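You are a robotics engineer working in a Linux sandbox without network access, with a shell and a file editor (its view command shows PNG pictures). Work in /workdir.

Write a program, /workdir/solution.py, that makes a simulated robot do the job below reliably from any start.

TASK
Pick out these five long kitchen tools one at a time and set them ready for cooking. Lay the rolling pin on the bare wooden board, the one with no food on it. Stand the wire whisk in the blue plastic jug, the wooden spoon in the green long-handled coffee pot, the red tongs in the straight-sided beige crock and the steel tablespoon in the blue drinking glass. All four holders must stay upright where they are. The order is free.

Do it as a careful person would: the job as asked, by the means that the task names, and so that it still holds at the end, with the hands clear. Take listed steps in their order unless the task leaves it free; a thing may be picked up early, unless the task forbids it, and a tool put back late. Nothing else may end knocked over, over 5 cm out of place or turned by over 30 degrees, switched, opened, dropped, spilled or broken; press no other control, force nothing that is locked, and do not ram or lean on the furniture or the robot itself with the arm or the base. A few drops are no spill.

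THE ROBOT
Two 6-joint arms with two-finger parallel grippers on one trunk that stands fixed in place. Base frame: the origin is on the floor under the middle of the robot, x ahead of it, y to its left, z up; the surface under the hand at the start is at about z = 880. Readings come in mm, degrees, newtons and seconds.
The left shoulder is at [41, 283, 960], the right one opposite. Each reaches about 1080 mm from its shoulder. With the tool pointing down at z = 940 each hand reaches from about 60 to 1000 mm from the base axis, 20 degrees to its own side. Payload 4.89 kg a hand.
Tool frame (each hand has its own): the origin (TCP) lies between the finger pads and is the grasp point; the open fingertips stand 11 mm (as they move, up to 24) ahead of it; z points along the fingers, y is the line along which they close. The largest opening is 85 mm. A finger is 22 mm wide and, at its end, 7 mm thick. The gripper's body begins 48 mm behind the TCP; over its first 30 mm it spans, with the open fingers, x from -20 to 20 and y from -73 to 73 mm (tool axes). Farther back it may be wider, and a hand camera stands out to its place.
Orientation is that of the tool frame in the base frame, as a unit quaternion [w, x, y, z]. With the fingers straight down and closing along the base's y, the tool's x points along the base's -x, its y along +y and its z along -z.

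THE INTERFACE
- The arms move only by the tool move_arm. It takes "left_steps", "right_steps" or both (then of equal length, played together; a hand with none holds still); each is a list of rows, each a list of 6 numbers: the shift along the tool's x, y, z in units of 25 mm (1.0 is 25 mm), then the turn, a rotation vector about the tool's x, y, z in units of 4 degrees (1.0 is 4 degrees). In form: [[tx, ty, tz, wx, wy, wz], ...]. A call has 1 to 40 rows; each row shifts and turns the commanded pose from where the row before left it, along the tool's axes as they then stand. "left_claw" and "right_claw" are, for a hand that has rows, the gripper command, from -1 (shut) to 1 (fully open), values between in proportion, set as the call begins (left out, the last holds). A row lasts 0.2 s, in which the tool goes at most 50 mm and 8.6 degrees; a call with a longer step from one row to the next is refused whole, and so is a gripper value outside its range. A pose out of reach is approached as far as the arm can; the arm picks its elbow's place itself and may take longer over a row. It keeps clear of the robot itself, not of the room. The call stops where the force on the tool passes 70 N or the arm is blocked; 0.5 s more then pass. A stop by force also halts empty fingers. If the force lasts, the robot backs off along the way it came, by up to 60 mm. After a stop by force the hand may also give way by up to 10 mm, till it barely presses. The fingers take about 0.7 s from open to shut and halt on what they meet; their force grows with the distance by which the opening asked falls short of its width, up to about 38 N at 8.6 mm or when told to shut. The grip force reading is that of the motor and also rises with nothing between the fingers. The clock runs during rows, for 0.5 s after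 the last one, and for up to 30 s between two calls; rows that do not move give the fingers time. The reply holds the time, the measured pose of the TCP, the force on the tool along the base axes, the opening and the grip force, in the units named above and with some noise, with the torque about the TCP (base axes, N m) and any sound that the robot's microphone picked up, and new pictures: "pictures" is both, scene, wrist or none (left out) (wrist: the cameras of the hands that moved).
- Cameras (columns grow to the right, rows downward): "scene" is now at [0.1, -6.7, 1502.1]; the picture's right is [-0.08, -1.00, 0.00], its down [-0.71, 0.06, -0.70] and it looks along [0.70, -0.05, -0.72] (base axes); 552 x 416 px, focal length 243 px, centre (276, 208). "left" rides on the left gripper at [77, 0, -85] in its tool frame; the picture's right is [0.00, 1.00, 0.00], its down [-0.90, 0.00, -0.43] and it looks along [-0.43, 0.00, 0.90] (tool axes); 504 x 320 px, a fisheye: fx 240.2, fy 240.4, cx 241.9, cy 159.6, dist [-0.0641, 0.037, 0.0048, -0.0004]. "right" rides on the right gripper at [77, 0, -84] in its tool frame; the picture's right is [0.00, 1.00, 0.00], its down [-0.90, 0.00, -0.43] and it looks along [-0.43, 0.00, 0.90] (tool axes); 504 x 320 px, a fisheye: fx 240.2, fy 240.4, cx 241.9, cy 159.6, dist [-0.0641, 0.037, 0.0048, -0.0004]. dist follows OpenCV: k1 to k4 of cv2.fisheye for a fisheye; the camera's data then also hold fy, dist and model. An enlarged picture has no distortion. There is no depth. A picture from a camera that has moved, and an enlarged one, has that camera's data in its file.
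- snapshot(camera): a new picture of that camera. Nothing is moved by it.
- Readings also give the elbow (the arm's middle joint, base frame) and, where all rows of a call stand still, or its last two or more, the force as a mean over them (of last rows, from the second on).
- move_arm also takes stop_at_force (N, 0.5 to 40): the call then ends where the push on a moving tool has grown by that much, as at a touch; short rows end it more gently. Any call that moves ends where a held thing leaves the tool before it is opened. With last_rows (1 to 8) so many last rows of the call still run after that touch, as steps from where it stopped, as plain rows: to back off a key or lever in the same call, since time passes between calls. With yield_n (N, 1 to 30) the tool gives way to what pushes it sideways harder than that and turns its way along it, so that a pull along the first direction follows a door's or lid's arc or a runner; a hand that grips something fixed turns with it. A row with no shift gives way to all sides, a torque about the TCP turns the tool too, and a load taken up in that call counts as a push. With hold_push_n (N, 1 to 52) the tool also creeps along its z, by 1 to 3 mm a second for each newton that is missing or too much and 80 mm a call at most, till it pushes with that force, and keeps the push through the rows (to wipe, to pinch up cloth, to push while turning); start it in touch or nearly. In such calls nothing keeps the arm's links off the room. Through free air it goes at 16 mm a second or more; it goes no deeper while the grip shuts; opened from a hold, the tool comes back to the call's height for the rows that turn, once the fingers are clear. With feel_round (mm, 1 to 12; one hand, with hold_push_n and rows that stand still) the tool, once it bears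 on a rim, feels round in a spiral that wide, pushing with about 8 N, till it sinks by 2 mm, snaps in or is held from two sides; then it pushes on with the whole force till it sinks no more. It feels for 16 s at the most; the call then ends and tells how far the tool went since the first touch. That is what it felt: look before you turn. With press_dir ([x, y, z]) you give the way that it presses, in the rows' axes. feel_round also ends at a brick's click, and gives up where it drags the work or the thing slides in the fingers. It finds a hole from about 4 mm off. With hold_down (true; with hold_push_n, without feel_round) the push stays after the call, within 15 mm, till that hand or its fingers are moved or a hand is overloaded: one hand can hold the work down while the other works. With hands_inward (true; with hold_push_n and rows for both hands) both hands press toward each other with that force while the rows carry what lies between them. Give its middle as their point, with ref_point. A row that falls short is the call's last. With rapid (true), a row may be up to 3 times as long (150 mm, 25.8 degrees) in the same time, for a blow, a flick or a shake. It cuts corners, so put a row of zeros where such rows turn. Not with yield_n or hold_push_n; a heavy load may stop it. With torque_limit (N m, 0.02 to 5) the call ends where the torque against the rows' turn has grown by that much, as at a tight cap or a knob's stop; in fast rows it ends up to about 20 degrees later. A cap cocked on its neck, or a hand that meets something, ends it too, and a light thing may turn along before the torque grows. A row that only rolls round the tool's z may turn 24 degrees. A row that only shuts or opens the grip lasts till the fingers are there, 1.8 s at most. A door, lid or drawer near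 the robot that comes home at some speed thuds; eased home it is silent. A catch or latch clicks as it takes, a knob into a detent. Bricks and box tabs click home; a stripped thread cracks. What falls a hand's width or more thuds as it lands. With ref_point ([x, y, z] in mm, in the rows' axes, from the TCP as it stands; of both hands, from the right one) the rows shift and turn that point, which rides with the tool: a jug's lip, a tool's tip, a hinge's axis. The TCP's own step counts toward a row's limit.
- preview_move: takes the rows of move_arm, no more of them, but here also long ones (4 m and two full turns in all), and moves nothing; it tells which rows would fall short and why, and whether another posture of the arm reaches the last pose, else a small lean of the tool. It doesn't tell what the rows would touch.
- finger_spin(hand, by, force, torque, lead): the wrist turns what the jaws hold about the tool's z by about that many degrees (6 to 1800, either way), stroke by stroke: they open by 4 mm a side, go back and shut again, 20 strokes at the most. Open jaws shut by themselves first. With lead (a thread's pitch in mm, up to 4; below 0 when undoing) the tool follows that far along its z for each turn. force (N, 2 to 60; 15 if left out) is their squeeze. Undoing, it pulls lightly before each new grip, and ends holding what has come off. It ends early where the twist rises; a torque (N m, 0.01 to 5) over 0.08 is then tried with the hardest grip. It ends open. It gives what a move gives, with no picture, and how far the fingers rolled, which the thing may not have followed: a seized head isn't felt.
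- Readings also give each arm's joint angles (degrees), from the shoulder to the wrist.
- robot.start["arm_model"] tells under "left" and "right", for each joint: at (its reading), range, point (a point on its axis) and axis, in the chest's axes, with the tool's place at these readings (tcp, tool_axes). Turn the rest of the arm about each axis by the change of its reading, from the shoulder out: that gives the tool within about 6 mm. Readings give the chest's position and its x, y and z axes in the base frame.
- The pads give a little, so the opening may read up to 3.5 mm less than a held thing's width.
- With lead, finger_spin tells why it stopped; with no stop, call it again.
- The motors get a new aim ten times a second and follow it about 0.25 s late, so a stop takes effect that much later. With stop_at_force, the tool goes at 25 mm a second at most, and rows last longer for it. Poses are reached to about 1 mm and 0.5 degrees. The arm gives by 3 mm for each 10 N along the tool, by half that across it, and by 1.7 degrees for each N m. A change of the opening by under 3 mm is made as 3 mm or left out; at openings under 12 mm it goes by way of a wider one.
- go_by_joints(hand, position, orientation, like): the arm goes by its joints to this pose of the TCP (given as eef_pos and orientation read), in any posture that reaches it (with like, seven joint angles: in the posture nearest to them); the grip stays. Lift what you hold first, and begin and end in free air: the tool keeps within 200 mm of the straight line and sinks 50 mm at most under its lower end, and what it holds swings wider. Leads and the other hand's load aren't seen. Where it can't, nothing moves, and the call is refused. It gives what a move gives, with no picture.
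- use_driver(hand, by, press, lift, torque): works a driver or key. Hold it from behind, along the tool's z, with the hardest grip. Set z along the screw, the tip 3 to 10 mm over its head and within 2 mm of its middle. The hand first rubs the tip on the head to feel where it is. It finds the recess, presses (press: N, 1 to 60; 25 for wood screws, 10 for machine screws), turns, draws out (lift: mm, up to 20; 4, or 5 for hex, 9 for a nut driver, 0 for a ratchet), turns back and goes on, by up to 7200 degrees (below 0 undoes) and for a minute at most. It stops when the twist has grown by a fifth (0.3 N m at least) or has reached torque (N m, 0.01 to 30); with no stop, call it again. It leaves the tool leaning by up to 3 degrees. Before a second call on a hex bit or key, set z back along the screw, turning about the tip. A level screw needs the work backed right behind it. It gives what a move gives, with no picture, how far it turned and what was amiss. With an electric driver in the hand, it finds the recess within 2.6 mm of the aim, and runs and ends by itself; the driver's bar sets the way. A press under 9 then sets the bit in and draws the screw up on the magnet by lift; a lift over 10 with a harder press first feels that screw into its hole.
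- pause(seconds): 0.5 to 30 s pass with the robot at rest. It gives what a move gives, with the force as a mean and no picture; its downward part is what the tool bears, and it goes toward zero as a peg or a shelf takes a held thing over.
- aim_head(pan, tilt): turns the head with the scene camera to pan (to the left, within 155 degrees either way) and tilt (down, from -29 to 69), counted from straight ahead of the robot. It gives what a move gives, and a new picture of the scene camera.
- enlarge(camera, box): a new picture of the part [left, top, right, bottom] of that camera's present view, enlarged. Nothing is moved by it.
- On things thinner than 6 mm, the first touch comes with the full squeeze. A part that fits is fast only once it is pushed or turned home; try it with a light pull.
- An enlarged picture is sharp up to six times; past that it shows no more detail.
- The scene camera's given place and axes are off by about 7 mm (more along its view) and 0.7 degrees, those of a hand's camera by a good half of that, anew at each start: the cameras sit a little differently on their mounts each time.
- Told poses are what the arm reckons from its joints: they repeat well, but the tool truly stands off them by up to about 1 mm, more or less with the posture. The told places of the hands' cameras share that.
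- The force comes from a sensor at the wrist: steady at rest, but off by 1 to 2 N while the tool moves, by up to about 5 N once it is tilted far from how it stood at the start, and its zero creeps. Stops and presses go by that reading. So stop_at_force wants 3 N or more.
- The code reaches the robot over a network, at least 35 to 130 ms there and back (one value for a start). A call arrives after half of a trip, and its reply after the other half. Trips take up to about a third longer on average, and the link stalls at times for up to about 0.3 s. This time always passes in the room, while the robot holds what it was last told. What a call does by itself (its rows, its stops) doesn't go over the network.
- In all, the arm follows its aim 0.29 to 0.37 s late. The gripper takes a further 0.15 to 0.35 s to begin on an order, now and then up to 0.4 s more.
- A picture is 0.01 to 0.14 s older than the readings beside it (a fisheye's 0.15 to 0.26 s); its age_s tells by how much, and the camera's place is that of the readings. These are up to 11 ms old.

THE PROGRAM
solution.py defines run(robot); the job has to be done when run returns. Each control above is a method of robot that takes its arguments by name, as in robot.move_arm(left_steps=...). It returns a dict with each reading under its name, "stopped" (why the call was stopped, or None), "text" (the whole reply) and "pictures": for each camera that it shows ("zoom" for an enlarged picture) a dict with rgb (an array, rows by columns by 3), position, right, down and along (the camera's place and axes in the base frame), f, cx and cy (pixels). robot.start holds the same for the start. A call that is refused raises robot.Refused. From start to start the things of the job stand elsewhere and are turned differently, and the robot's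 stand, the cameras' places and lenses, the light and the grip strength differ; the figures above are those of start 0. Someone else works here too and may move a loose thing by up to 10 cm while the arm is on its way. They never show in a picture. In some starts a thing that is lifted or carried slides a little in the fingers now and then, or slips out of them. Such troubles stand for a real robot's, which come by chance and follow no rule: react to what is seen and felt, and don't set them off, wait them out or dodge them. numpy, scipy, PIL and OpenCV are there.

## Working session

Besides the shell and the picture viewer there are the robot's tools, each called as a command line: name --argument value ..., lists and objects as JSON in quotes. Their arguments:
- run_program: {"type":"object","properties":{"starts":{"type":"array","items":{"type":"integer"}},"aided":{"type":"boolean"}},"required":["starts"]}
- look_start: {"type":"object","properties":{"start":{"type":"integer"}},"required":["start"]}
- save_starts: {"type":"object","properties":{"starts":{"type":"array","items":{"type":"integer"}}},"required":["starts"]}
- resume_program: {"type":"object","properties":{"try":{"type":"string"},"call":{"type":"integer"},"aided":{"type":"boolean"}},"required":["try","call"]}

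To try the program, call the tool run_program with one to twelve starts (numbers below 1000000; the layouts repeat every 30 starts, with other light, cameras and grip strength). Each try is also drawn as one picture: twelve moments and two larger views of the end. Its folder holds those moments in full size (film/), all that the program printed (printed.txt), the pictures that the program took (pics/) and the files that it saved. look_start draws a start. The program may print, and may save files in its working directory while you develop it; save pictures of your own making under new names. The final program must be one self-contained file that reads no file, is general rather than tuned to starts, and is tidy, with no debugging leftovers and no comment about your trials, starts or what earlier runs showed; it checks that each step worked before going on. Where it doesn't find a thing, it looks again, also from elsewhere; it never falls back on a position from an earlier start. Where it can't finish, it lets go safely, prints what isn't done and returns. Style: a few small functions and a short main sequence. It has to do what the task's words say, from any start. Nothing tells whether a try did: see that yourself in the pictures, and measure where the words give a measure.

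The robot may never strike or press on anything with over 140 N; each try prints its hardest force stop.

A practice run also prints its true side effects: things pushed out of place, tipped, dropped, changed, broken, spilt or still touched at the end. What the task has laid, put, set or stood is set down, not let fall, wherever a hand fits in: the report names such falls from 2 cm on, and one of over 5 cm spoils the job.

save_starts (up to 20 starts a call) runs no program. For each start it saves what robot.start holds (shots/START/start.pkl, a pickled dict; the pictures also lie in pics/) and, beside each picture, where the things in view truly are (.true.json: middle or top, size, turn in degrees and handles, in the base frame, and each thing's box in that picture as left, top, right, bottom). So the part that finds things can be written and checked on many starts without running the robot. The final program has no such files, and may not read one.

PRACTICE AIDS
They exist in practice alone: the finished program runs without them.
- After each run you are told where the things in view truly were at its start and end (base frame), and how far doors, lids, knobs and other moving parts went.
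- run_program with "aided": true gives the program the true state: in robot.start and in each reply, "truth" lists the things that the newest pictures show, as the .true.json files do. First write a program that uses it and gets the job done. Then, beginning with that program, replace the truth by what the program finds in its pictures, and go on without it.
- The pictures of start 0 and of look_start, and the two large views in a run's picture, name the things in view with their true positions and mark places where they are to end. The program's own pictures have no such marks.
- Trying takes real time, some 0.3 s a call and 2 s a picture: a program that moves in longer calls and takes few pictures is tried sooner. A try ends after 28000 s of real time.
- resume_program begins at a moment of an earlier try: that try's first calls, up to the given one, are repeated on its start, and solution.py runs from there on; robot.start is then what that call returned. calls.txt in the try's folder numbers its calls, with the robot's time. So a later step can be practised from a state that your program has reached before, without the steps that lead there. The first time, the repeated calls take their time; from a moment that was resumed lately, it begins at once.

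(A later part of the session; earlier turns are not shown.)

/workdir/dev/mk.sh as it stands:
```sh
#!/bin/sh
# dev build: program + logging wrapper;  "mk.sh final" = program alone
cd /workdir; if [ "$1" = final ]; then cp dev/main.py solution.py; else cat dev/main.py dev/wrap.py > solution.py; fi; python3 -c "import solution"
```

View /workdir/runs/019_start169/film.png

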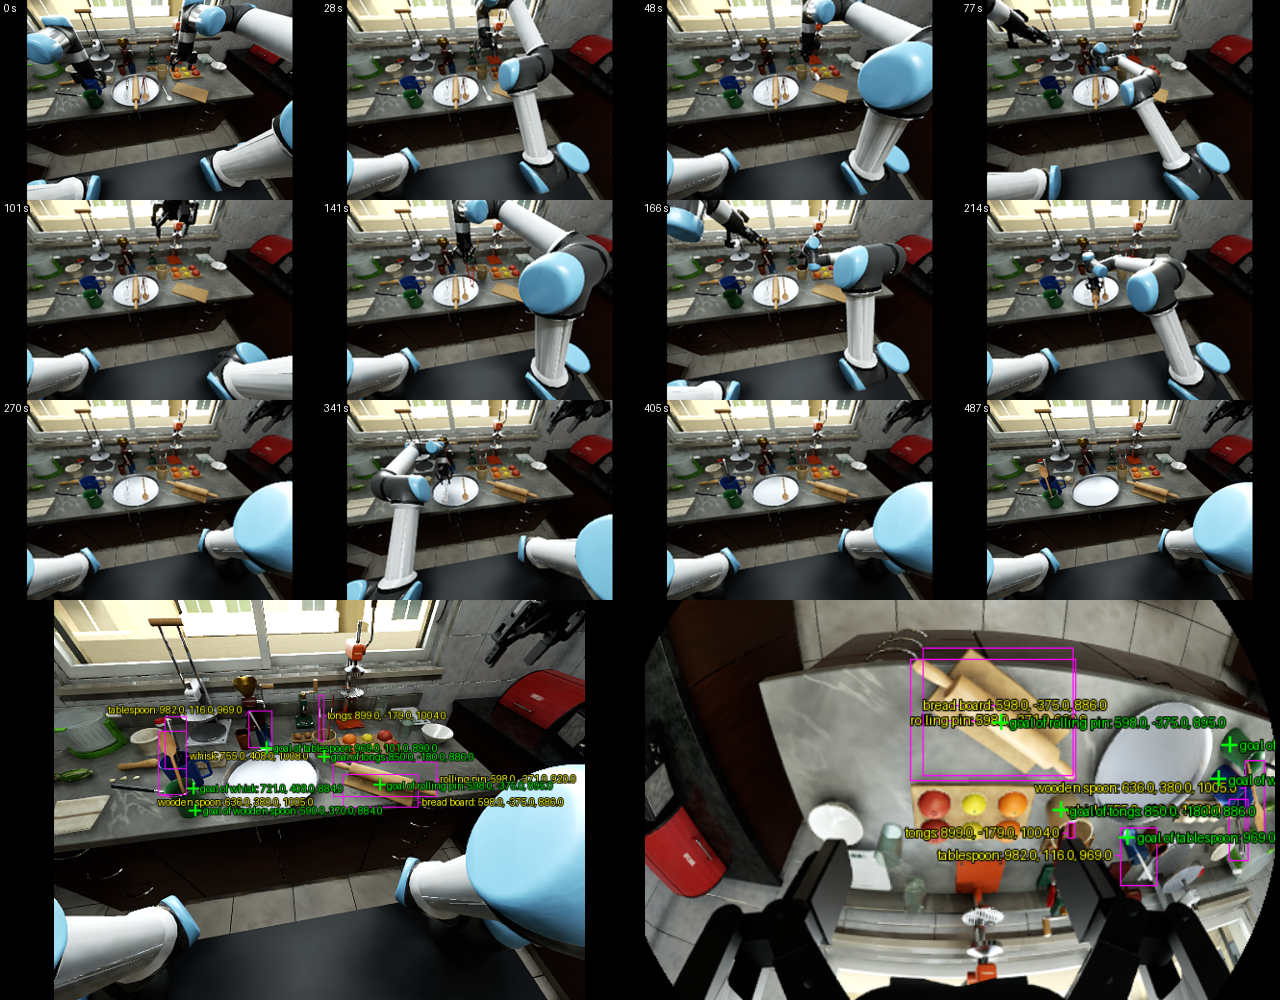

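```bash
cd /workdir; sh dev/mk.sh final; wc -l solution.py; sed -n 1,330p solution.py
```

```text
736 solution.py
"""Stand four kitchen tools in their holders and lay the rolling pin on the bare board.

Things are found by fitting outlines of known size to the pictures of the hand cameras. One hand
carries a tool while the other one watches it from the side. Lengths are in mm, angles in degrees.
"""
from collections import namedtuple
from functools import partial
from itertools import product

import cv2
import numpy as np
from scipy.spatial.transform import Rotation

UP = np.array([0.0, 0.0, 1.0])
COUNTER = 880            # height of the counter
CLUTTER_TOP = 955        # height under which all lying things stay
CARRY_HEIGHT = 1075      # height at which a hanging tool's foot passes over the holders
PIN_CARRY_HEIGHT = 1015
REACH = 813              # longest stretch asked of upper arm and forearm together
ATTEMPTS = 6


class Setback(Exception):
    """A step did not work and has to be begun anew."""


def require(condition, complaint):
    if not condition:
        raise Setback(complaint)


def heading(yaw):
    yaw = np.radians(yaw)
    return np.stack([np.cos(yaw), np.sin(yaw), 0 * yaw], -1)


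def at_height(points, z):
    return np.insert(np.asarray(points, float)[..., :2], 2, z, axis=-1)


def wrap(angle, period=360):
    return (angle + period / 2) % period - period / 2


def unit(vectors):
    return vectors / np.linalg.norm(vectors, axis=-1, keepdims=True)


def grid(*ranges):
    return np.stack(np.meshgrid(*ranges), -1).reshape(-1, len(ranges)).astype(float)


def resample(line, count):
    line = np.array(line, float)
    run = np.r_[0, np.cumsum(np.linalg.norm(np.diff(line, axis=0), axis=1))]
    return np.stack([np.interp(np.linspace(0, run[-1], count), run, c) for c in line.T], 1)


def blur(image, sigma):
    return cv2.GaussianBlur(image, (0, 0), sigma)


# ---------------------------------------------------------------- the things

class Shape:
    """An outline, given by one half: x runs along the thing, y across it, z out of its plane.

    `colour` names the map that must be high inside, `tone` one that must be higher inside than
    outside. A shape that is not flat is round, and is rolled about x to face the camera."""

    def __init__(self, colour, tone, profile, lines=(), flat=False, core=(.94, .5, 1), outset=6):
        self.colour, self.tone, self.profile, self.flat, self.length = colour, tone, profile, flat, profile[-1][0]
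        half = resample(np.pad(profile, ((0, 0), (0, 1))), 33)
        middle = np.array([(profile[0][0] + self.length) / 2, 0, 0])
        outward = unit(np.cross(UP, np.gradient(half, axis=0)))
        lines = [half, *(resample(line, 17) for line in lines)]
        self.starts, self.ends, self.inside, self.outside = (
            np.vstack([points, points * (1, -1, 1)]).astype(np.float32) for points in
            (np.vstack([line[:-1] for line in lines]), np.vstack([line[1:] for line in lines]),
             middle + (half - middle) * core, half + outset * outward))


def ring(x, radius, stop=180):
    turn = np.radians(np.linspace(0, stop, 20))
    return np.c_[x + 0 * turn, radius * np.sin(turn), radius * np.cos(turn)]


def vessel(colour, profile, wall):
    """The outline of an open vessel, with both edges of its rim and the front of its base."""
    (_, base), (height, rim) = profile[0], profile[-1]
    return Shape(colour, None, profile, [ring(height, rim), ring(height, rim - wall), ring(0, base, 90)])


Holder = namedtuple('Holder', 'name shape radius rim floor least_score', defaults=[.25])
JUG = Holder('blue jug', vessel('blue', [(0, 50), (130, 58)], 3), 58, 1010, 884)
POT = Holder('green pot', vessel('green', [(0, 51), (20, 53), (50, 46), (80, 40), (110, 48)], 2), 52, 990, 884)
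CROCK = Holder('beige crock', vessel('wood', [(0, 47), (105, 54)], 5), 55, 985, 886)
GLASS = Holder('blue glass', vessel('blue', [(0, 29), (105, 35.5)], 2.5), 36, 985, 890)

Board = namedtuple('Board', 'name shape size height least_score')
BOARD = Board('bare board', Shape('wood', 'warm', [(0, 0), (0, 75), (280, 75), (280, 0)], flat=True, outset=10),
              size=(280, 150), height=892, least_score=.55)

# A tool's outline begins at its foot, the end that goes into the holder. It lies at `height` and is
# gripped `grip` from the foot, where it is `width` wide, with the hand tilted by up to `tilt`. It is
# set down leaning by up to `lean`, so that it has little way to tip.
Tool = namedtuple('Tool', 'name shape height least_score grip width opening tilt lean goal')
TABLESPOON = Tool(
    'tablespoon',
    Shape('steel', 'bright', [(0, 0), (4, 10), (14, 17), (28, 19.5), (42, 17), (52, 10), (56, 2.7), (182, 5.4),
                              (182, 0)], flat=True),
    height=884, least_score=.65, grip=152, width=11, opening=30, tilt=32, lean=11, goal=GLASS)
TONGS = Tool(
    'tongs',
    Shape('red', 'red', [(0, 0), (5, 5), (18, 5), (281, 35)], flat=True, core=1, outset=9),
    height=908, least_score=.3, grip=172, width=4.5, opening=24, tilt=34, lean=12, goal=CROCK)
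PIN = Tool(
    'rolling pin',
    Shape('wood', 'warm', [(0, 0), (0, 7), (12, 13), (45, 13), (73, 10), (75, 27.5), (345, 27.5), (347, 10),
                           (375, 13), (408, 13), (420, 7), (420, 0)]),
    height=914, least_score=.45, grip=210, width=55, opening=69, tilt=0, lean=0, goal=BOARD)
WHISK = Tool(
    'whisk',
    Shape('steel', 'wiry', [(0, 0), (3, 10), (12, 19), (30, 25.5), (48, 27), (75, 23.5), (110, 14), (145, 6),
                            (167, 4.5), (170, 10), (278, 9.5), (281, 2)],
          lines=[[(10, 8, 0), (48, 15, 0), (110, 8, 0), (150, 2, 0)]], outset=12),
    height=903, least_score=.5, grip=205, width=20, opening=50, tilt=30, lean=12, goal=JUG)
WOODEN_SPOON = Tool(
    'wooden spoon',
    Shape('wood', 'warm', [(0, 0), (6, 5.6), (212, 5), (222, 14), (238, 21.5), (258, 24), (278, 21.5), (293, 14),
                           (299, 6), (299, 0)], flat=True),
    height=891, least_score=.55, grip=190, width=11, opening=36, tilt=28, lean=16, goal=POT)
PIN_ON_BOARD = PIN._replace(shape=Shape('wood', 'bright', PIN.shape.profile), height=BOARD.height + PIN.width / 2)
TONGS_ARM = [(0, 0), (4, 7), (16, 7), (22, 9), (281, 9)]
FINGER_PADS = Shape('steel', None, [(-26.5, 49.6), (11, 49.6), (11, 42.6), (-26.5, 42.6), (-26.5, 49.6)],
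                    lines=[[(11, 42.6, 0), (11, 42.6, 22), (-26.5, 42.6, 22)]], flat=True)

# Hue, its half range, least and greatest saturation, least brightness.
COLOURS = {'wood': (42, 28, .08, .68, 75), 'red': (356, 18, .42, 2, 0), 'blue': (218, 28, .3, 2, 0),
           'green': (140, 32, .3, 2, 0), 'steel': (0, 400, -1, .38, 0), 'fruit': (30, 55, .55, 2, 110)}


# ---------------------------------------------------------------- seeing

def edge_field(rgb):
    """Edges as complex numbers. Squaring the slope doubles its angle, so an edge counts alike from either side."""
    slope = (cv2.Sobel(rgb, -1, 1, 0) + 1j * cv2.Sobel(rgb, -1, 0, 1)) / 8
    return (slope ** 2).mean(2) / ((abs(slope) ** 2).mean(2) + 20)


def colour_maps(rgb):
    """For each colour and tone, how much every pixel is like it."""
    hue, saturation, value = cv2.split(cv2.cvtColor(rgb + 3, cv2.COLOR_RGB2HSV))
    maps = {}
    for name, (middle, half_range, low, high, dark) in COLOURS.items():
        margins = [(half_range - abs(wrap(hue - middle))) / 8, 10 * (saturation - low), 10 * (high - saturation),
                   (value - dark) / 20]
        maps[name] = np.clip(.5 + np.minimum.reduce(margins), 0, 1)
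    closed, opened = (cv2.morphologyEx(value, op, np.ones((5, 5))) for op in (cv2.MORPH_CLOSE, cv2.MORPH_OPEN))
    maps['wiry'] = blur(np.minimum((closed - opened) / 15, 1), 2.5)
    maps['bright'] = rgb.min(2) / 60
    maps['warm'] = (rgb[..., 0] - rgb[..., 2]) / 35
    maps['steel'] *= np.clip(2 - 2 * (maps['warm'] - blur(maps['warm'], 15)), 0, 1)
    return maps


def sample(image, pixels):
    rows, columns = image.shape
    x, y = pixels.real.astype(np.int32), pixels.imag.astype(np.int32)
    seen = (x >= 0) & (x < columns) & (y >= 0) & (y < rows)
    return image.ravel()[(y * columns + x) * seen] * seen


class View:
    """An undistorted picture, prepared for matching shapes. A background is an earlier view from the same place."""

    def __init__(self, picture, correction, background=None):
        right, down, along = (np.array(picture[k]) for k in ('right', 'down', 'along'))
        self.eye = np.array(picture['position']) + correction
        self.camera = np.array([picture['f'] * right + picture['cx'] * along,
                                picture['f'] * down + picture['cy'] * along, along])
        self.rgb = blur(np.asarray(picture['rgb'], np.float32), .7)
        field = edge_field(self.rgb)
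        self.edges = {sigma: blur(field.real, sigma) + 1j * blur(field.imag, sigma) for sigma in (1.2, 3)}
        self.maps = colour_maps(self.rgb)
        if background:
            self.maps['new'] = blur(np.clip(abs(self.rgb - background.rgb).max(2) / 20 - .3, 0, 1), 1)

    def pixels(self, points, origin=np.zeros(3), frame=np.eye(3)):
        """Where points given in one or many frames show, as column + 1j * row."""
        offset = ((origin - self.eye) @ self.camera.T).astype(np.float32)
        ray = (self.camera @ frame).astype(np.float32) @ points.T + offset[..., None]
        return (ray[..., 0, :] + 1j * ray[..., 1, :]) / np.maximum(ray[..., 2, :], 1)

    def match(self, shape, origin, axis, across, sigma):
        """How well the shape shows in each of the poses, up to 1."""
        across = across if shape.flat else unit(np.cross(self.eye - origin, axis))
        origin, axis, across = np.broadcast_arrays(origin, axis, across)
        frame = np.stack([axis, across, np.cross(axis, across)], -1)
        start, end, inside, outside = (self.pixels(points, origin, frame) for points in
                                       (shape.starts, shape.ends, shape.inside, shape.outside))
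        along = (end - start).conj() / (abs(end - start) + 1e-3)
        edges = -(sample(self.edges[sigma], (start + end) / 2) * along ** 2).real
        score = (edges.mean(1) + np.minimum(*np.hsplit(edges, 2)).mean(1)) / 2
        if shape.tone:
            inner, outer = sample(self.maps[shape.tone], inside), sample(self.maps[shape.tone], outside)
            score = (score + (inner - outer).mean(1) / 2 / np.sqrt(np.hstack([inner, outer]).var(1) + .02)) / 2
        return score * sample(self.maps[shape.colour], inside).mean(1)

    def places_of(self, colour, near, height):
        """Where patches of a colour are, taken to lie at a height."""
        places = near[:2] + grid(np.arange(-300, 301, 5), np.arange(-300, 301, 5))
        patches = cv2.morphologyEx(self.maps[colour], cv2.MORPH_OPEN, np.ones((7, 7)))
        return places[sample(patches, self.pixels(at_height(places, height))) > .5]

    def edge_places(self, height):
        """Points of the picture's edges and their yaws, taken to lie at a height."""
        rows, columns = 2 * np.array(np.nonzero(abs(self.edges[1.2][::2, ::2]) > .4))
        pixel = columns + .5 + 1j * (rows + .5)
        ends = []
        for end in (pixel, pixel + 1j * np.sqrt(self.edges[1.2][rows, columns])):
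            ray = np.c_[end.real, end.imag, np.ones(len(end))] @ np.linalg.inv(self.camera).T
            ends.append(self.eye + ray * (height - self.eye[2]) / np.minimum(ray[:, 2:], -1e-3))
        step = ends[1] - ends[0]
        return ends[0], np.degrees(np.arctan2(step[:, 1], step[:, 0]))


def best_fit(view, shape, frames, seeds, spread, penalty=0):
    """The best score and its parameters, searched near the seeds; `frames` turns parameters into poses."""
    def scores(trials, sigma):
        return np.concatenate([view.match(shape, *frames(part), sigma) - (abs(part) * penalty).sum(1)
                               for part in np.array_split(trials, len(trials) // 2000 + 1)])

    if not len(seeds):
        return 0.0, None
    random = np.random.default_rng(0)
    best = seeds[np.argsort(-scores(seeds, 3))[:150]]
    for scale, sigma, keep in ((1, 3, 40), (.6, 3, 20), (.4, 1.2, 12), (.3, 1.2, 6), (.15, 1.2, 3), (.08, 1.2, 1)):
        steps = np.vstack([np.zeros(len(spread)), random.normal(size=(59, len(spread))) * spread * scale])
        trials = best[:, None] + steps
        table = scores(np.vstack(trials), sigma).reshape(len(best), -1)
        order = np.argsort(-table.max(1))[:keep]
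        best = trials[order, table.argmax(1)[order]]
    return float(table.max()), best[0]


def fit_lying(view, thing, near=None):
    """Score and pose (x and y of the middle, yaw from foot to top) of a thing that lies flat."""
    shape = thing.shape

    def frames(poses):
        axis = heading(poses[:, 2])
        return at_height(poses, thing.height) - shape.length / 2 * axis, axis, heading(poses[:, 2] + 90)

    # Each edge in the picture may be a certain straight piece of the outline, lying either way round.
    (x, y, _), (dx, dy, _) = shape.starts[20], shape.ends[20] - shape.starts[20]
    points, yaws = view.edge_places(thing.height)
    yaws = np.r_[yaws, yaws + 180] - np.degrees(np.arctan2(dy, dx))
    middles = np.vstack([points, points]) - (x - shape.length / 2) * heading(yaws) - y * heading(yaws + 90)
    likely = (abs(middles[:, 0] - 660) < 250) & (abs(middles[:, 1]) < 800)  # the front of the counter
    if near is not None:
        likely &= np.hypot(*(middles[:, :2] - near[:2]).T) < 140
    return best_fit(view, shape, frames, np.c_[middles[:, :2], yaws][likely], (5, 5, 2.5))


def fit_holder(view, holder, others, near=None):
    """Score and place of an upright holder, away from the places of the others."""
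    seeds = grid(np.arange(385, 1130, 7), np.arange(-750, 750, 7))
    for other in others:
        seeds = seeds[np.hypot(*(seeds - other).T) > 70]
    if near is not None:
        seeds = seeds[np.hypot(*(seeds - near).T) < 140]
    return best_fit(view, holder.shape, lambda places: (at_height(places, COUNTER), UP, None), seeds, (5, 5))


def section(tool, start, stop, flat):
    """A section of the tool's outline, to be matched with what is new in a picture."""
    profile = resample(TONGS_ARM if tool is TONGS else tool.shape.profile, 200)
    return Shape('new', 'new', profile[(start <= profile[:, 0]) & (profile[:, 0] <= stop)], flat=flat, outset=7)


def fit_held(view, hand, tool, foot, axis):
    """Score, foot and axis (tool frame) of a tool that may have swung, slid and shifted since it was gripped."""
    def changed(changes):
        axes = Rotation.from_euler('y', changes[:, :1], degrees=True).apply(axis)
        shifts = changes[:, 2:] * np.cross(axis, (0, 1, 0))
        return foot + tool.grip * (axis - axes) - changes[:, 1:2] * axes + shifts, axes

    def frames(changes):
        feet, axes = (vectors @ hand.rotation.T for vectors in changed(changes))
        return hand.position + feet, axes, hand.rotation[:, 1]

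    shape = section(tool, 0, tool.grip - 25, flat=tool is TABLESPOON)
    seeds = grid(np.arange(-25, 26), np.arange(-28, 29, 4), np.arange(-15, 16, 3))
    score, change = best_fit(view, shape, frames, seeds, (1, 3, 2), penalty=(.002, .004, .001))
    return (score, *(vectors[0] for vectors in changed(change[None])))


def fit_standing(view, tool, place):
    """Score and pose (foot, crossing of the rim's plane, roll) of a tool that stands out of its holder."""
    holder = tool.goal

    def frames(poses):
        within = holder.radius / np.maximum(holder.radius, np.hypot(poses[:, 0:4:2], poses[:, 1:4:2]))
        feet = at_height(place + poses[:, :2] * within[:, :1], holder.floor)
        axes = unit(at_height(place + poses[:, 2:4] * within[:, 1:], holder.rim) - feet)
        return feet, axes, unit(np.cross(axes, heading(poses[:, 4])))

    shape = section(tool, 1.15 * (holder.rim - holder.floor), tool.shape.length, flat=True)
    way, lean, roll = grid(np.arange(0, 360, 4), np.arange(.1, 1, .1), np.arange(0, 180, 30)).T
    crossings = holder.radius * lean[:, None] * heading(way)[:, :2]
    return best_fit(view, shape, frames, np.c_[-.8 * crossings, crossings, roll], (4, 4, 3, 3, 12))


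# ---------------------------------------------------------------- moving

def tool_axes(yaw, pitch):
    """The fingers point down, swung by `pitch` toward `yaw`; the camera is on the side away from `yaw`."""
    return Rotation.from_euler('ZY', [yaw, 180 - pitch], degrees=True).as_matrix()


class Hand:
    """One arm with its gripper and camera."""

    # Balls round the gripper, its camera and the wrist: middle in the tool frame, and radius.
    BODY = np.array([[0, 48, -55, 22], [0, -48, -55, 22], [0, 0, -90, 40], [0, 0, -135, 42],
                     [0, 0, -185, 42], [0, 0, -242, 55], [77, 0, -92, 32]])

    def __init__(self, robot, side, sign):
        self.robot, self.side, self.sign, self.reply = robot, side, sign, robot.start
```

```bash
cd /workdir; cp dev/main.py dev/main_v5.py; sed -n 330,740p solution.py | sed -n '1,135p;255,410p'
```

```text
        self.robot, self.side, self.sign, self.reply = robot, side, sign, robot.start
        self.lens = robot.start['pictures'][side]
        self.camera_axes = np.array([self.lens[k] for k in ('right', 'down', 'along')]) @ self.rotation
        self.camera_place = (self.lens['position'] - self.position) @ self.rotation
        self.camera_error = np.zeros(3)
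        self.taken_from = None  # the pose at which the held tool was gripped

    @property
    def position(self):
        return np.array(self.reply[self.side + '_eef_pos'], float)

    @property
    def rotation(self):
        return Rotation.from_quat(np.roll(self.reply[self.side + '_orientation'], -1)).as_matrix()

    @property
    def width(self):
        return self.reply[self.side + '_grip_width']

    @property
    def angles(self):
        """Yaw and pitch, with the yaw counted the way round that the wrist has turned."""
        across, fingers = self.rotation.T[1:]
        plane = self.posture(self.position, self.rotation)[0]
        yaw = plane + wrap(np.degrees(np.arctan2(-across[0], across[1])) - plane)
        return yaw, np.degrees(np.arctan2(fingers @ heading(yaw), -fingers[2]))

    def reach(self, point):
        """Where a point of the tool frame is in the base frame."""
        return self.position + self.rotation @ point

    def posture(self, position, rotation):
        """Yaw of the arm's plane, stretch of the arm and the place of its first wrist joint."""
        shoulder = np.array([60, 420 * self.sign, 960])
        wrist = position - 242 * rotation[:, 2] - shoulder
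        plane = np.degrees(np.arctan2(wrist[1], wrist[0]) + self.sign * np.arcsin(min(1, 134 / np.hypot(*wrist[:2]))))
        joint = wrist - 100 * unit(np.cross(rotation[:, 2], heading(plane + 90)))
        return plane, np.hypot(joint @ heading(plane), joint[2]), shoulder + joint

    def shortfall(self, position, rotation, obstacles):
        """By how much a pose is out of reach, or too near the obstacles (x, y, radius, top)."""
        plane, stretch, joint = self.posture(position, rotation)
        forearm_end = joint + 127 * self.sign * heading(plane + 90)
        balls = np.vstack([position + self.BODY[:, :3] @ rotation.T, joint, forearm_end])
        x, y, radius, top = obstacles.T[..., None]
        beside = np.hypot(balls[:, 0] - x, balls[:, 1] - y) - radius
        room = np.hypot(beside.clip(0), (balls[:, 2] - top).clip(0)) - np.r_[self.BODY[:, 3], 55, 60]
        return max(8 - room.min(initial=8), stretch - REACH)

    def within_reach(self, position, rotation):
        """The position, drawn toward the shoulder as far as the arm needs it."""
        for _ in range(120):
            plane, stretch, _ = self.posture(position, rotation)
            if stretch <= REACH:
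                break
            position = position - 3 * heading(plane)
        return position

    def move(self, target, yaw=None, pitch=None, about=np.zeros(3), step=35, opening=None, touch=None):
        """Bring the point `about` of the tool frame to the target; true if a touch ended the move."""
        position, rotation = self.position, self.rotation
        start = np.r_[position + rotation @ about, self.angles]
        end = np.r_[target, start[3] if yaw is None else yaw, start[4] if pitch is None else pitch]
        shift, turn = np.linalg.norm((end - start)[:3]), np.linalg.norm((end - start)[3:])
        count = int(max((shift + np.radians(turn) * np.linalg.norm(about)) / step, turn / 6)) + 1
        rows = []
        for pose in np.linspace(start, end, count + 1)[1:]:
            next_rotation = tool_axes(*pose[3:])
            next_position = self.within_reach(pose[:3] - next_rotation @ about, next_rotation)
            swing = Rotation.from_matrix(rotation.T @ next_rotation).as_rotvec(degrees=True)
            parts = int(np.linalg.norm(next_position - position) / 49) + 1
            rows += [[*((next_position - position) @ rotation / 25 / parts), *(swing / 4 / parts)]] * parts
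            position, rotation = next_position, next_rotation
        return self.play(rows + [[0] * 6] * 2, opening, touch)

    def play(self, rows, opening=None, touch=None):
        """Play rows of any number; true if a touch ended them. Any stop that was not asked for is a setback."""
        options = {} if touch is None else {'stop_at_force': touch}
        if opening is not None:
            options[self.side + '_claw'] = min(1, opening / 42.5 - 1)
        for first in range(0, len(rows), 40):
            try:
                self.reply = self.robot.move_arm(**{self.side + '_steps': rows[first:first + 40]}, **options)
            except self.robot.Refused as refusal:
                raise Setback(refusal) from refusal
            if self.reply['stopped'] and touch is None:
                raise Setback(self.reply['stopped'])
            if self.reply['stopped']:
                return True
        return False

    def grip(self, opening):
        self.play([[0] * 6] * 4, opening)

    def park(self, y=480):
        """Go high above the counter's edge, from where the camera overlooks the counter."""
        self.move([430, self.sign * y, 1370], 0, 16, opening=85, step=45)

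    def look(self, point, radius, background=None):
        """An enlarged picture of what lies within a radius of a point ahead of the camera."""
        ray = self.camera_axes @ ((point - self.position) @ self.rotation - self.camera_place)
        height, focal, column = len(self.lens['rgb']), self.lens['f'], round(self.lens['cx'])
        half = round(min(height / 2, focal * np.arctan(radius / np.linalg.norm(ray))))
        row = round(np.clip(self.lens['cy'] + focal * np.arctan2(ray[1], ray[2]), half, height - half))
        reply = self.robot.enlarge(camera=self.side, box=[column - half, row - half, column + half, row + half])
        return View(reply['pictures']['zoom'], self.rotation @ self.camera_error, background)

    def calibrate(self):
        """Find out where the camera truly sits from how it sees the open fingers."""
        def frames(errors):
            return self.position + ((11, 0, 0) - errors) @ self.rotation.T, self.rotation[:, 2], self.rotation[:, 1]

        span = np.arange(-10, 11, 1.5)
        view = self.look(self.position, 75)
        self.camera_error = best_fit(view, FINGER_PADS, frames, grid(span, span, span), (1, 1, 1))[1]

    def watch(self, point, radius, yaw):
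        """Face a point from aside of a hand that works toward `yaw`; gives a function that takes views of it."""
        x, y, _ = point - 380 * heading(yaw - 55 * self.sign)
        spot = np.array([max(x, 500), self.sign * max(self.sign * y, -30), 1300])
        way = point - spot
        self.move(spot, np.degrees(np.arctan2(way[1], way[0])),
                  np.degrees(np.arctan2(np.hypot(*way[:2]), -way[2])) - 15, step=45)
        self.grip(85)
        return partial(self.look, point, radius, self.look(point, radius))

    def let_go(self, opening):
        """Open the fingers and draw them back along their length, then up."""
        self.grip(opening)
        self.taken_from = None
        self.move(self.position - 50 * self.rotation[:, 2] + 10 * UP, step=12)
        self.move(self.position - 50 * self.rotation[:, 2] + 40 * UP)
        self.move(self.position - 20 * self.rotation[:, 2] + 80 * UP, opening=85)

    def clear(self):
        else:
            require(not hand.move(grasp + 24 * UP, yaw, pitch, step=5, touch=4), 'something is in the way')
            if hand.move(grasp - 14 * UP, yaw, pitch, step=2, touch=4):
                hand.move(hand.position + 1.5 * UP, yaw, pitch)
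        require(hand.position[2] < grasp[2] + 18, f'the fingers do not get down to the {tool.name}')
        hand.grip(0)
        require(abs(hand.width - tool.width) < 2.5 + tool.width / 8, f'the fingers missed the {tool.name}')
        hand.taken_from = hand.position, yaw, pitch
        foot, axis = np.array([point - tool.grip * heading(yaw) - hand.position, heading(yaw)]) @ hand.rotation
        hand.move(hand.position + 35 * UP + 7 * heading(yaw + 90) * (tool is TONGS), step=8)
        hand.move(at_height(hand.position, PIN_CARRY_HEIGHT if tool is PIN else CARRY_HEIGHT + 20))
        return foot, axis

    def plan_insertion(self, hand, tool, foot, axis):
        """The hand's yaw and pitch that stand the tool in its holder, leaning away from the robot."""
        holder, place = tool.goal, self.places[tool.goal]
        plane = hand.posture(at_height(place, holder.floor), tool_axes(0, 0))[0]
        upright = 90 - np.degrees(np.arctan2(-axis[2], -axis[0]))
        obstacles = np.vstack([self.obstacles(), (*place, 1000, CLUTTER_TOP)])

        def cost(option):
            turn, lean = option
            rotation = tool_axes(plane + turn, upright - lean)
            return abs(turn) / 60 - lean / 6 + max(
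                hand.shortfall(at_height(place, z) - rotation @ foot, rotation, obstacles)
                for z in (holder.floor, holder.rim + 12))

        turn, lean = min(product(range(-60, 61, 5), range(tool.lean, -13, -2)), key=cost)
        return plane + turn, upright - lean

    def has_moved(self, goal, view):
        """Note anew where a holder or the board is; true if it is no longer where it was."""
        before = self.places[goal]
        fit = fit_lying(view, goal, before) if goal is BOARD else fit_holder(view, goal, self.others(goal), before)
        self.places[goal] = found_again(goal, fit)
        return np.hypot(*(self.places[goal] - before)[:2]) > 25

    def aim(self, hand, tool, gripped, look):
        """Move the tool until its foot is seen just over the middle of the holder; gives the foot."""
        holder, (foot, axis) = tool.goal, gripped
        for _ in range(6):
            yaw, pitch = self.plan_insertion(hand, tool, foot, axis)
            place = self.places[holder]
            if np.hypot(*(hand.reach(foot)[:2] - place)) > 40:
                hand.move(at_height(hand.reach(foot), CARRY_HEIGHT), about=foot)
                hand.move(at_height(place, CARRY_HEIGHT), yaw, pitch, about=foot)
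            hand.move(at_height(place, holder.rim + 35), yaw, pitch, about=foot, step=20)
            require(hand.width > tool.width / 2, f'the {tool.name} has slipped out')
            view, expected = look(), hand.reach(foot)[:2] - place
            score, *held = fit_held(view, hand, tool, *gripped)
            foot, axis = held if score > .12 else (foot, axis)
            moved = self.has_moved(holder, view)
            if not moved and np.hypot(*(hand.reach(foot)[:2] - self.places[holder] - expected)) < 10:
                return foot
        raise Setback(f'the {tool.name} does not come to rest over the {holder.name}')

    def stand(self, hand, watcher, tool, gripped):
        """Carry the tool to its holder, lower it to the holder's floor and let it go."""
        holder, foot = tool.goal, gripped[0]
        yaw, pitch = self.plan_insertion(hand, tool, *gripped)
        hand.move(at_height(hand.position - (50, 0, 0), CARRY_HEIGHT + foot[2]), yaw, 0)
        hand.move(at_height(self.places[holder], CARRY_HEIGHT) - 100 * heading(yaw), yaw, pitch, about=foot)
        look = watcher.watch(at_height(self.places[holder], holder.rim + 40), 210, yaw)
        for _ in range(3):
            foot = self.aim(hand, tool, gripped, look)
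            place = self.places[holder]
            hand.move(at_height(place, holder.rim + 25), about=foot, touch=4)
            if not hand.move(at_height(place, holder.floor + 20), about=foot, step=5, touch=4):
                hand.move(hand.position - 45 * UP, step=1.6, touch=3)
            if hand.reach(foot)[2] < holder.floor + 40 and not self.has_moved(holder, look()):
                self.leaning[tool] = hand.angles[0]
                hand.let_go(tool.opening)
                return require(fit_standing(look(), tool, place)[0] > .2, f'it is not seen in the {holder.name}')
            hand.move(at_height(hand.reach(foot), CARRY_HEIGHT), about=foot, step=15)
        raise Setback(f'the {tool.name} does not go into the {holder.name}')

    def plan_pin(self, hand):
        """The place and yaw nearest the board's middle line at which the pin's handles touch nothing."""
        board = self.places[BOARD]
        fruit = self.fruit[~lies_on(board, self.fruit, margin=-8)]
        circles = np.vstack([at_height(fruit, 0), self.obstacles()[:, :3]])
        plane = hand.posture(at_height(board, 1000), tool_axes(0, 0))[0]

        def cost(option):
            shift, turn = option
            line = shift * heading(board[2]) + np.outer(np.linspace(-200, 200, 41), heading(board[2] + turn))
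            room = np.linalg.norm((board + line)[:, None, :2] - circles[:, :2], axis=2) - circles[:, 2]
            return 5 * (26 - room.min(initial=26)) + abs(shift) + 3 * abs(turn)

        shift, turn = min(product(range(-60, 61, 10), range(-14, 15, 2)), key=cost)
        target = at_height(board, PIN_CARRY_HEIGHT) + shift * heading(board[2])
        return target, plane + wrap(board[2] + turn - plane, 180)

    def lay(self, hand, watcher):
        """Carry the pin in front of the holders to the board, and set it down there."""
        target, yaw = self.plan_pin(hand)
        hand.move([480, hand.position[1], PIN_CARRY_HEIGHT], step=25)
        hand.move([480, target[1], PIN_CARRY_HEIGHT], yaw, step=25)
        look = watcher.watch(at_height(target, 930), 280, 0)
        for _ in range(4):
            hand.move(*self.plan_pin(hand), 0, step=25)
            if not self.has_moved(BOARD, look()):
                break
        else:
            raise Setback('the board does not lie still')
        require(hand.width > PIN.width / 2, 'it has slipped out')
        hand.move(at_height(hand.position, 975), step=20)
        hand.move(at_height(hand.position, 900), step=2.5, touch=6)
        hand.let_go(PIN.opening)
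        pose = found_again(PIN, fit_lying(look(), PIN_ON_BOARD, self.places[BOARD]))
        require(lies_on(self.places[BOARD], pose, margin=15), 'it has rolled off the board')

    def put(self, tool, attempt):
        """Find the tool, take it with the nearer hand and bring it to its goal."""
        pose = self.survey(tool, attempt)
        self.leaning.pop(tool, None)
        hand, watcher = self.hands if pose[1] + self.places[tool.goal][1] > 0 else self.hands[::-1]
        gripped = self.pick(hand, tool, pose)
        if tool is PIN:
            self.lay(hand, watcher)
        else:
            self.stand(hand, watcher, tool, gripped)

    def clear(self):
        """Withdraw both hands, an empty one first."""
        for hand in sorted(self.hands, key=lambda hand: hand.width < 80):
            for _ in range(3):
                try:
                    hand.clear()
                    break
                except Setback as setback:
                    print(f'{hand.side} hand: {setback}')

    def finish(self, tool):
        """Try until the tool is seen at its goal; true if it is."""
        for attempt in range(ATTEMPTS):
            try:
                self.put(tool, attempt)
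                return True
            except Setback as setback:
                print(f'{tool.name}: {setback}')
            finally:
                self.clear()
        return False


def run(robot):
    kitchen = Kitchen(robot)
    undone = [tool for tool in (TABLESPOON, TONGS, PIN, WHISK, WOODEN_SPOON) if not kitchen.finish(tool)]
    for tool in undone:
        print(f'Not done: the {tool.name} is not seen at the {tool.goal.name}.')
    if not undone:
        print('All five tools are in their places.')
```

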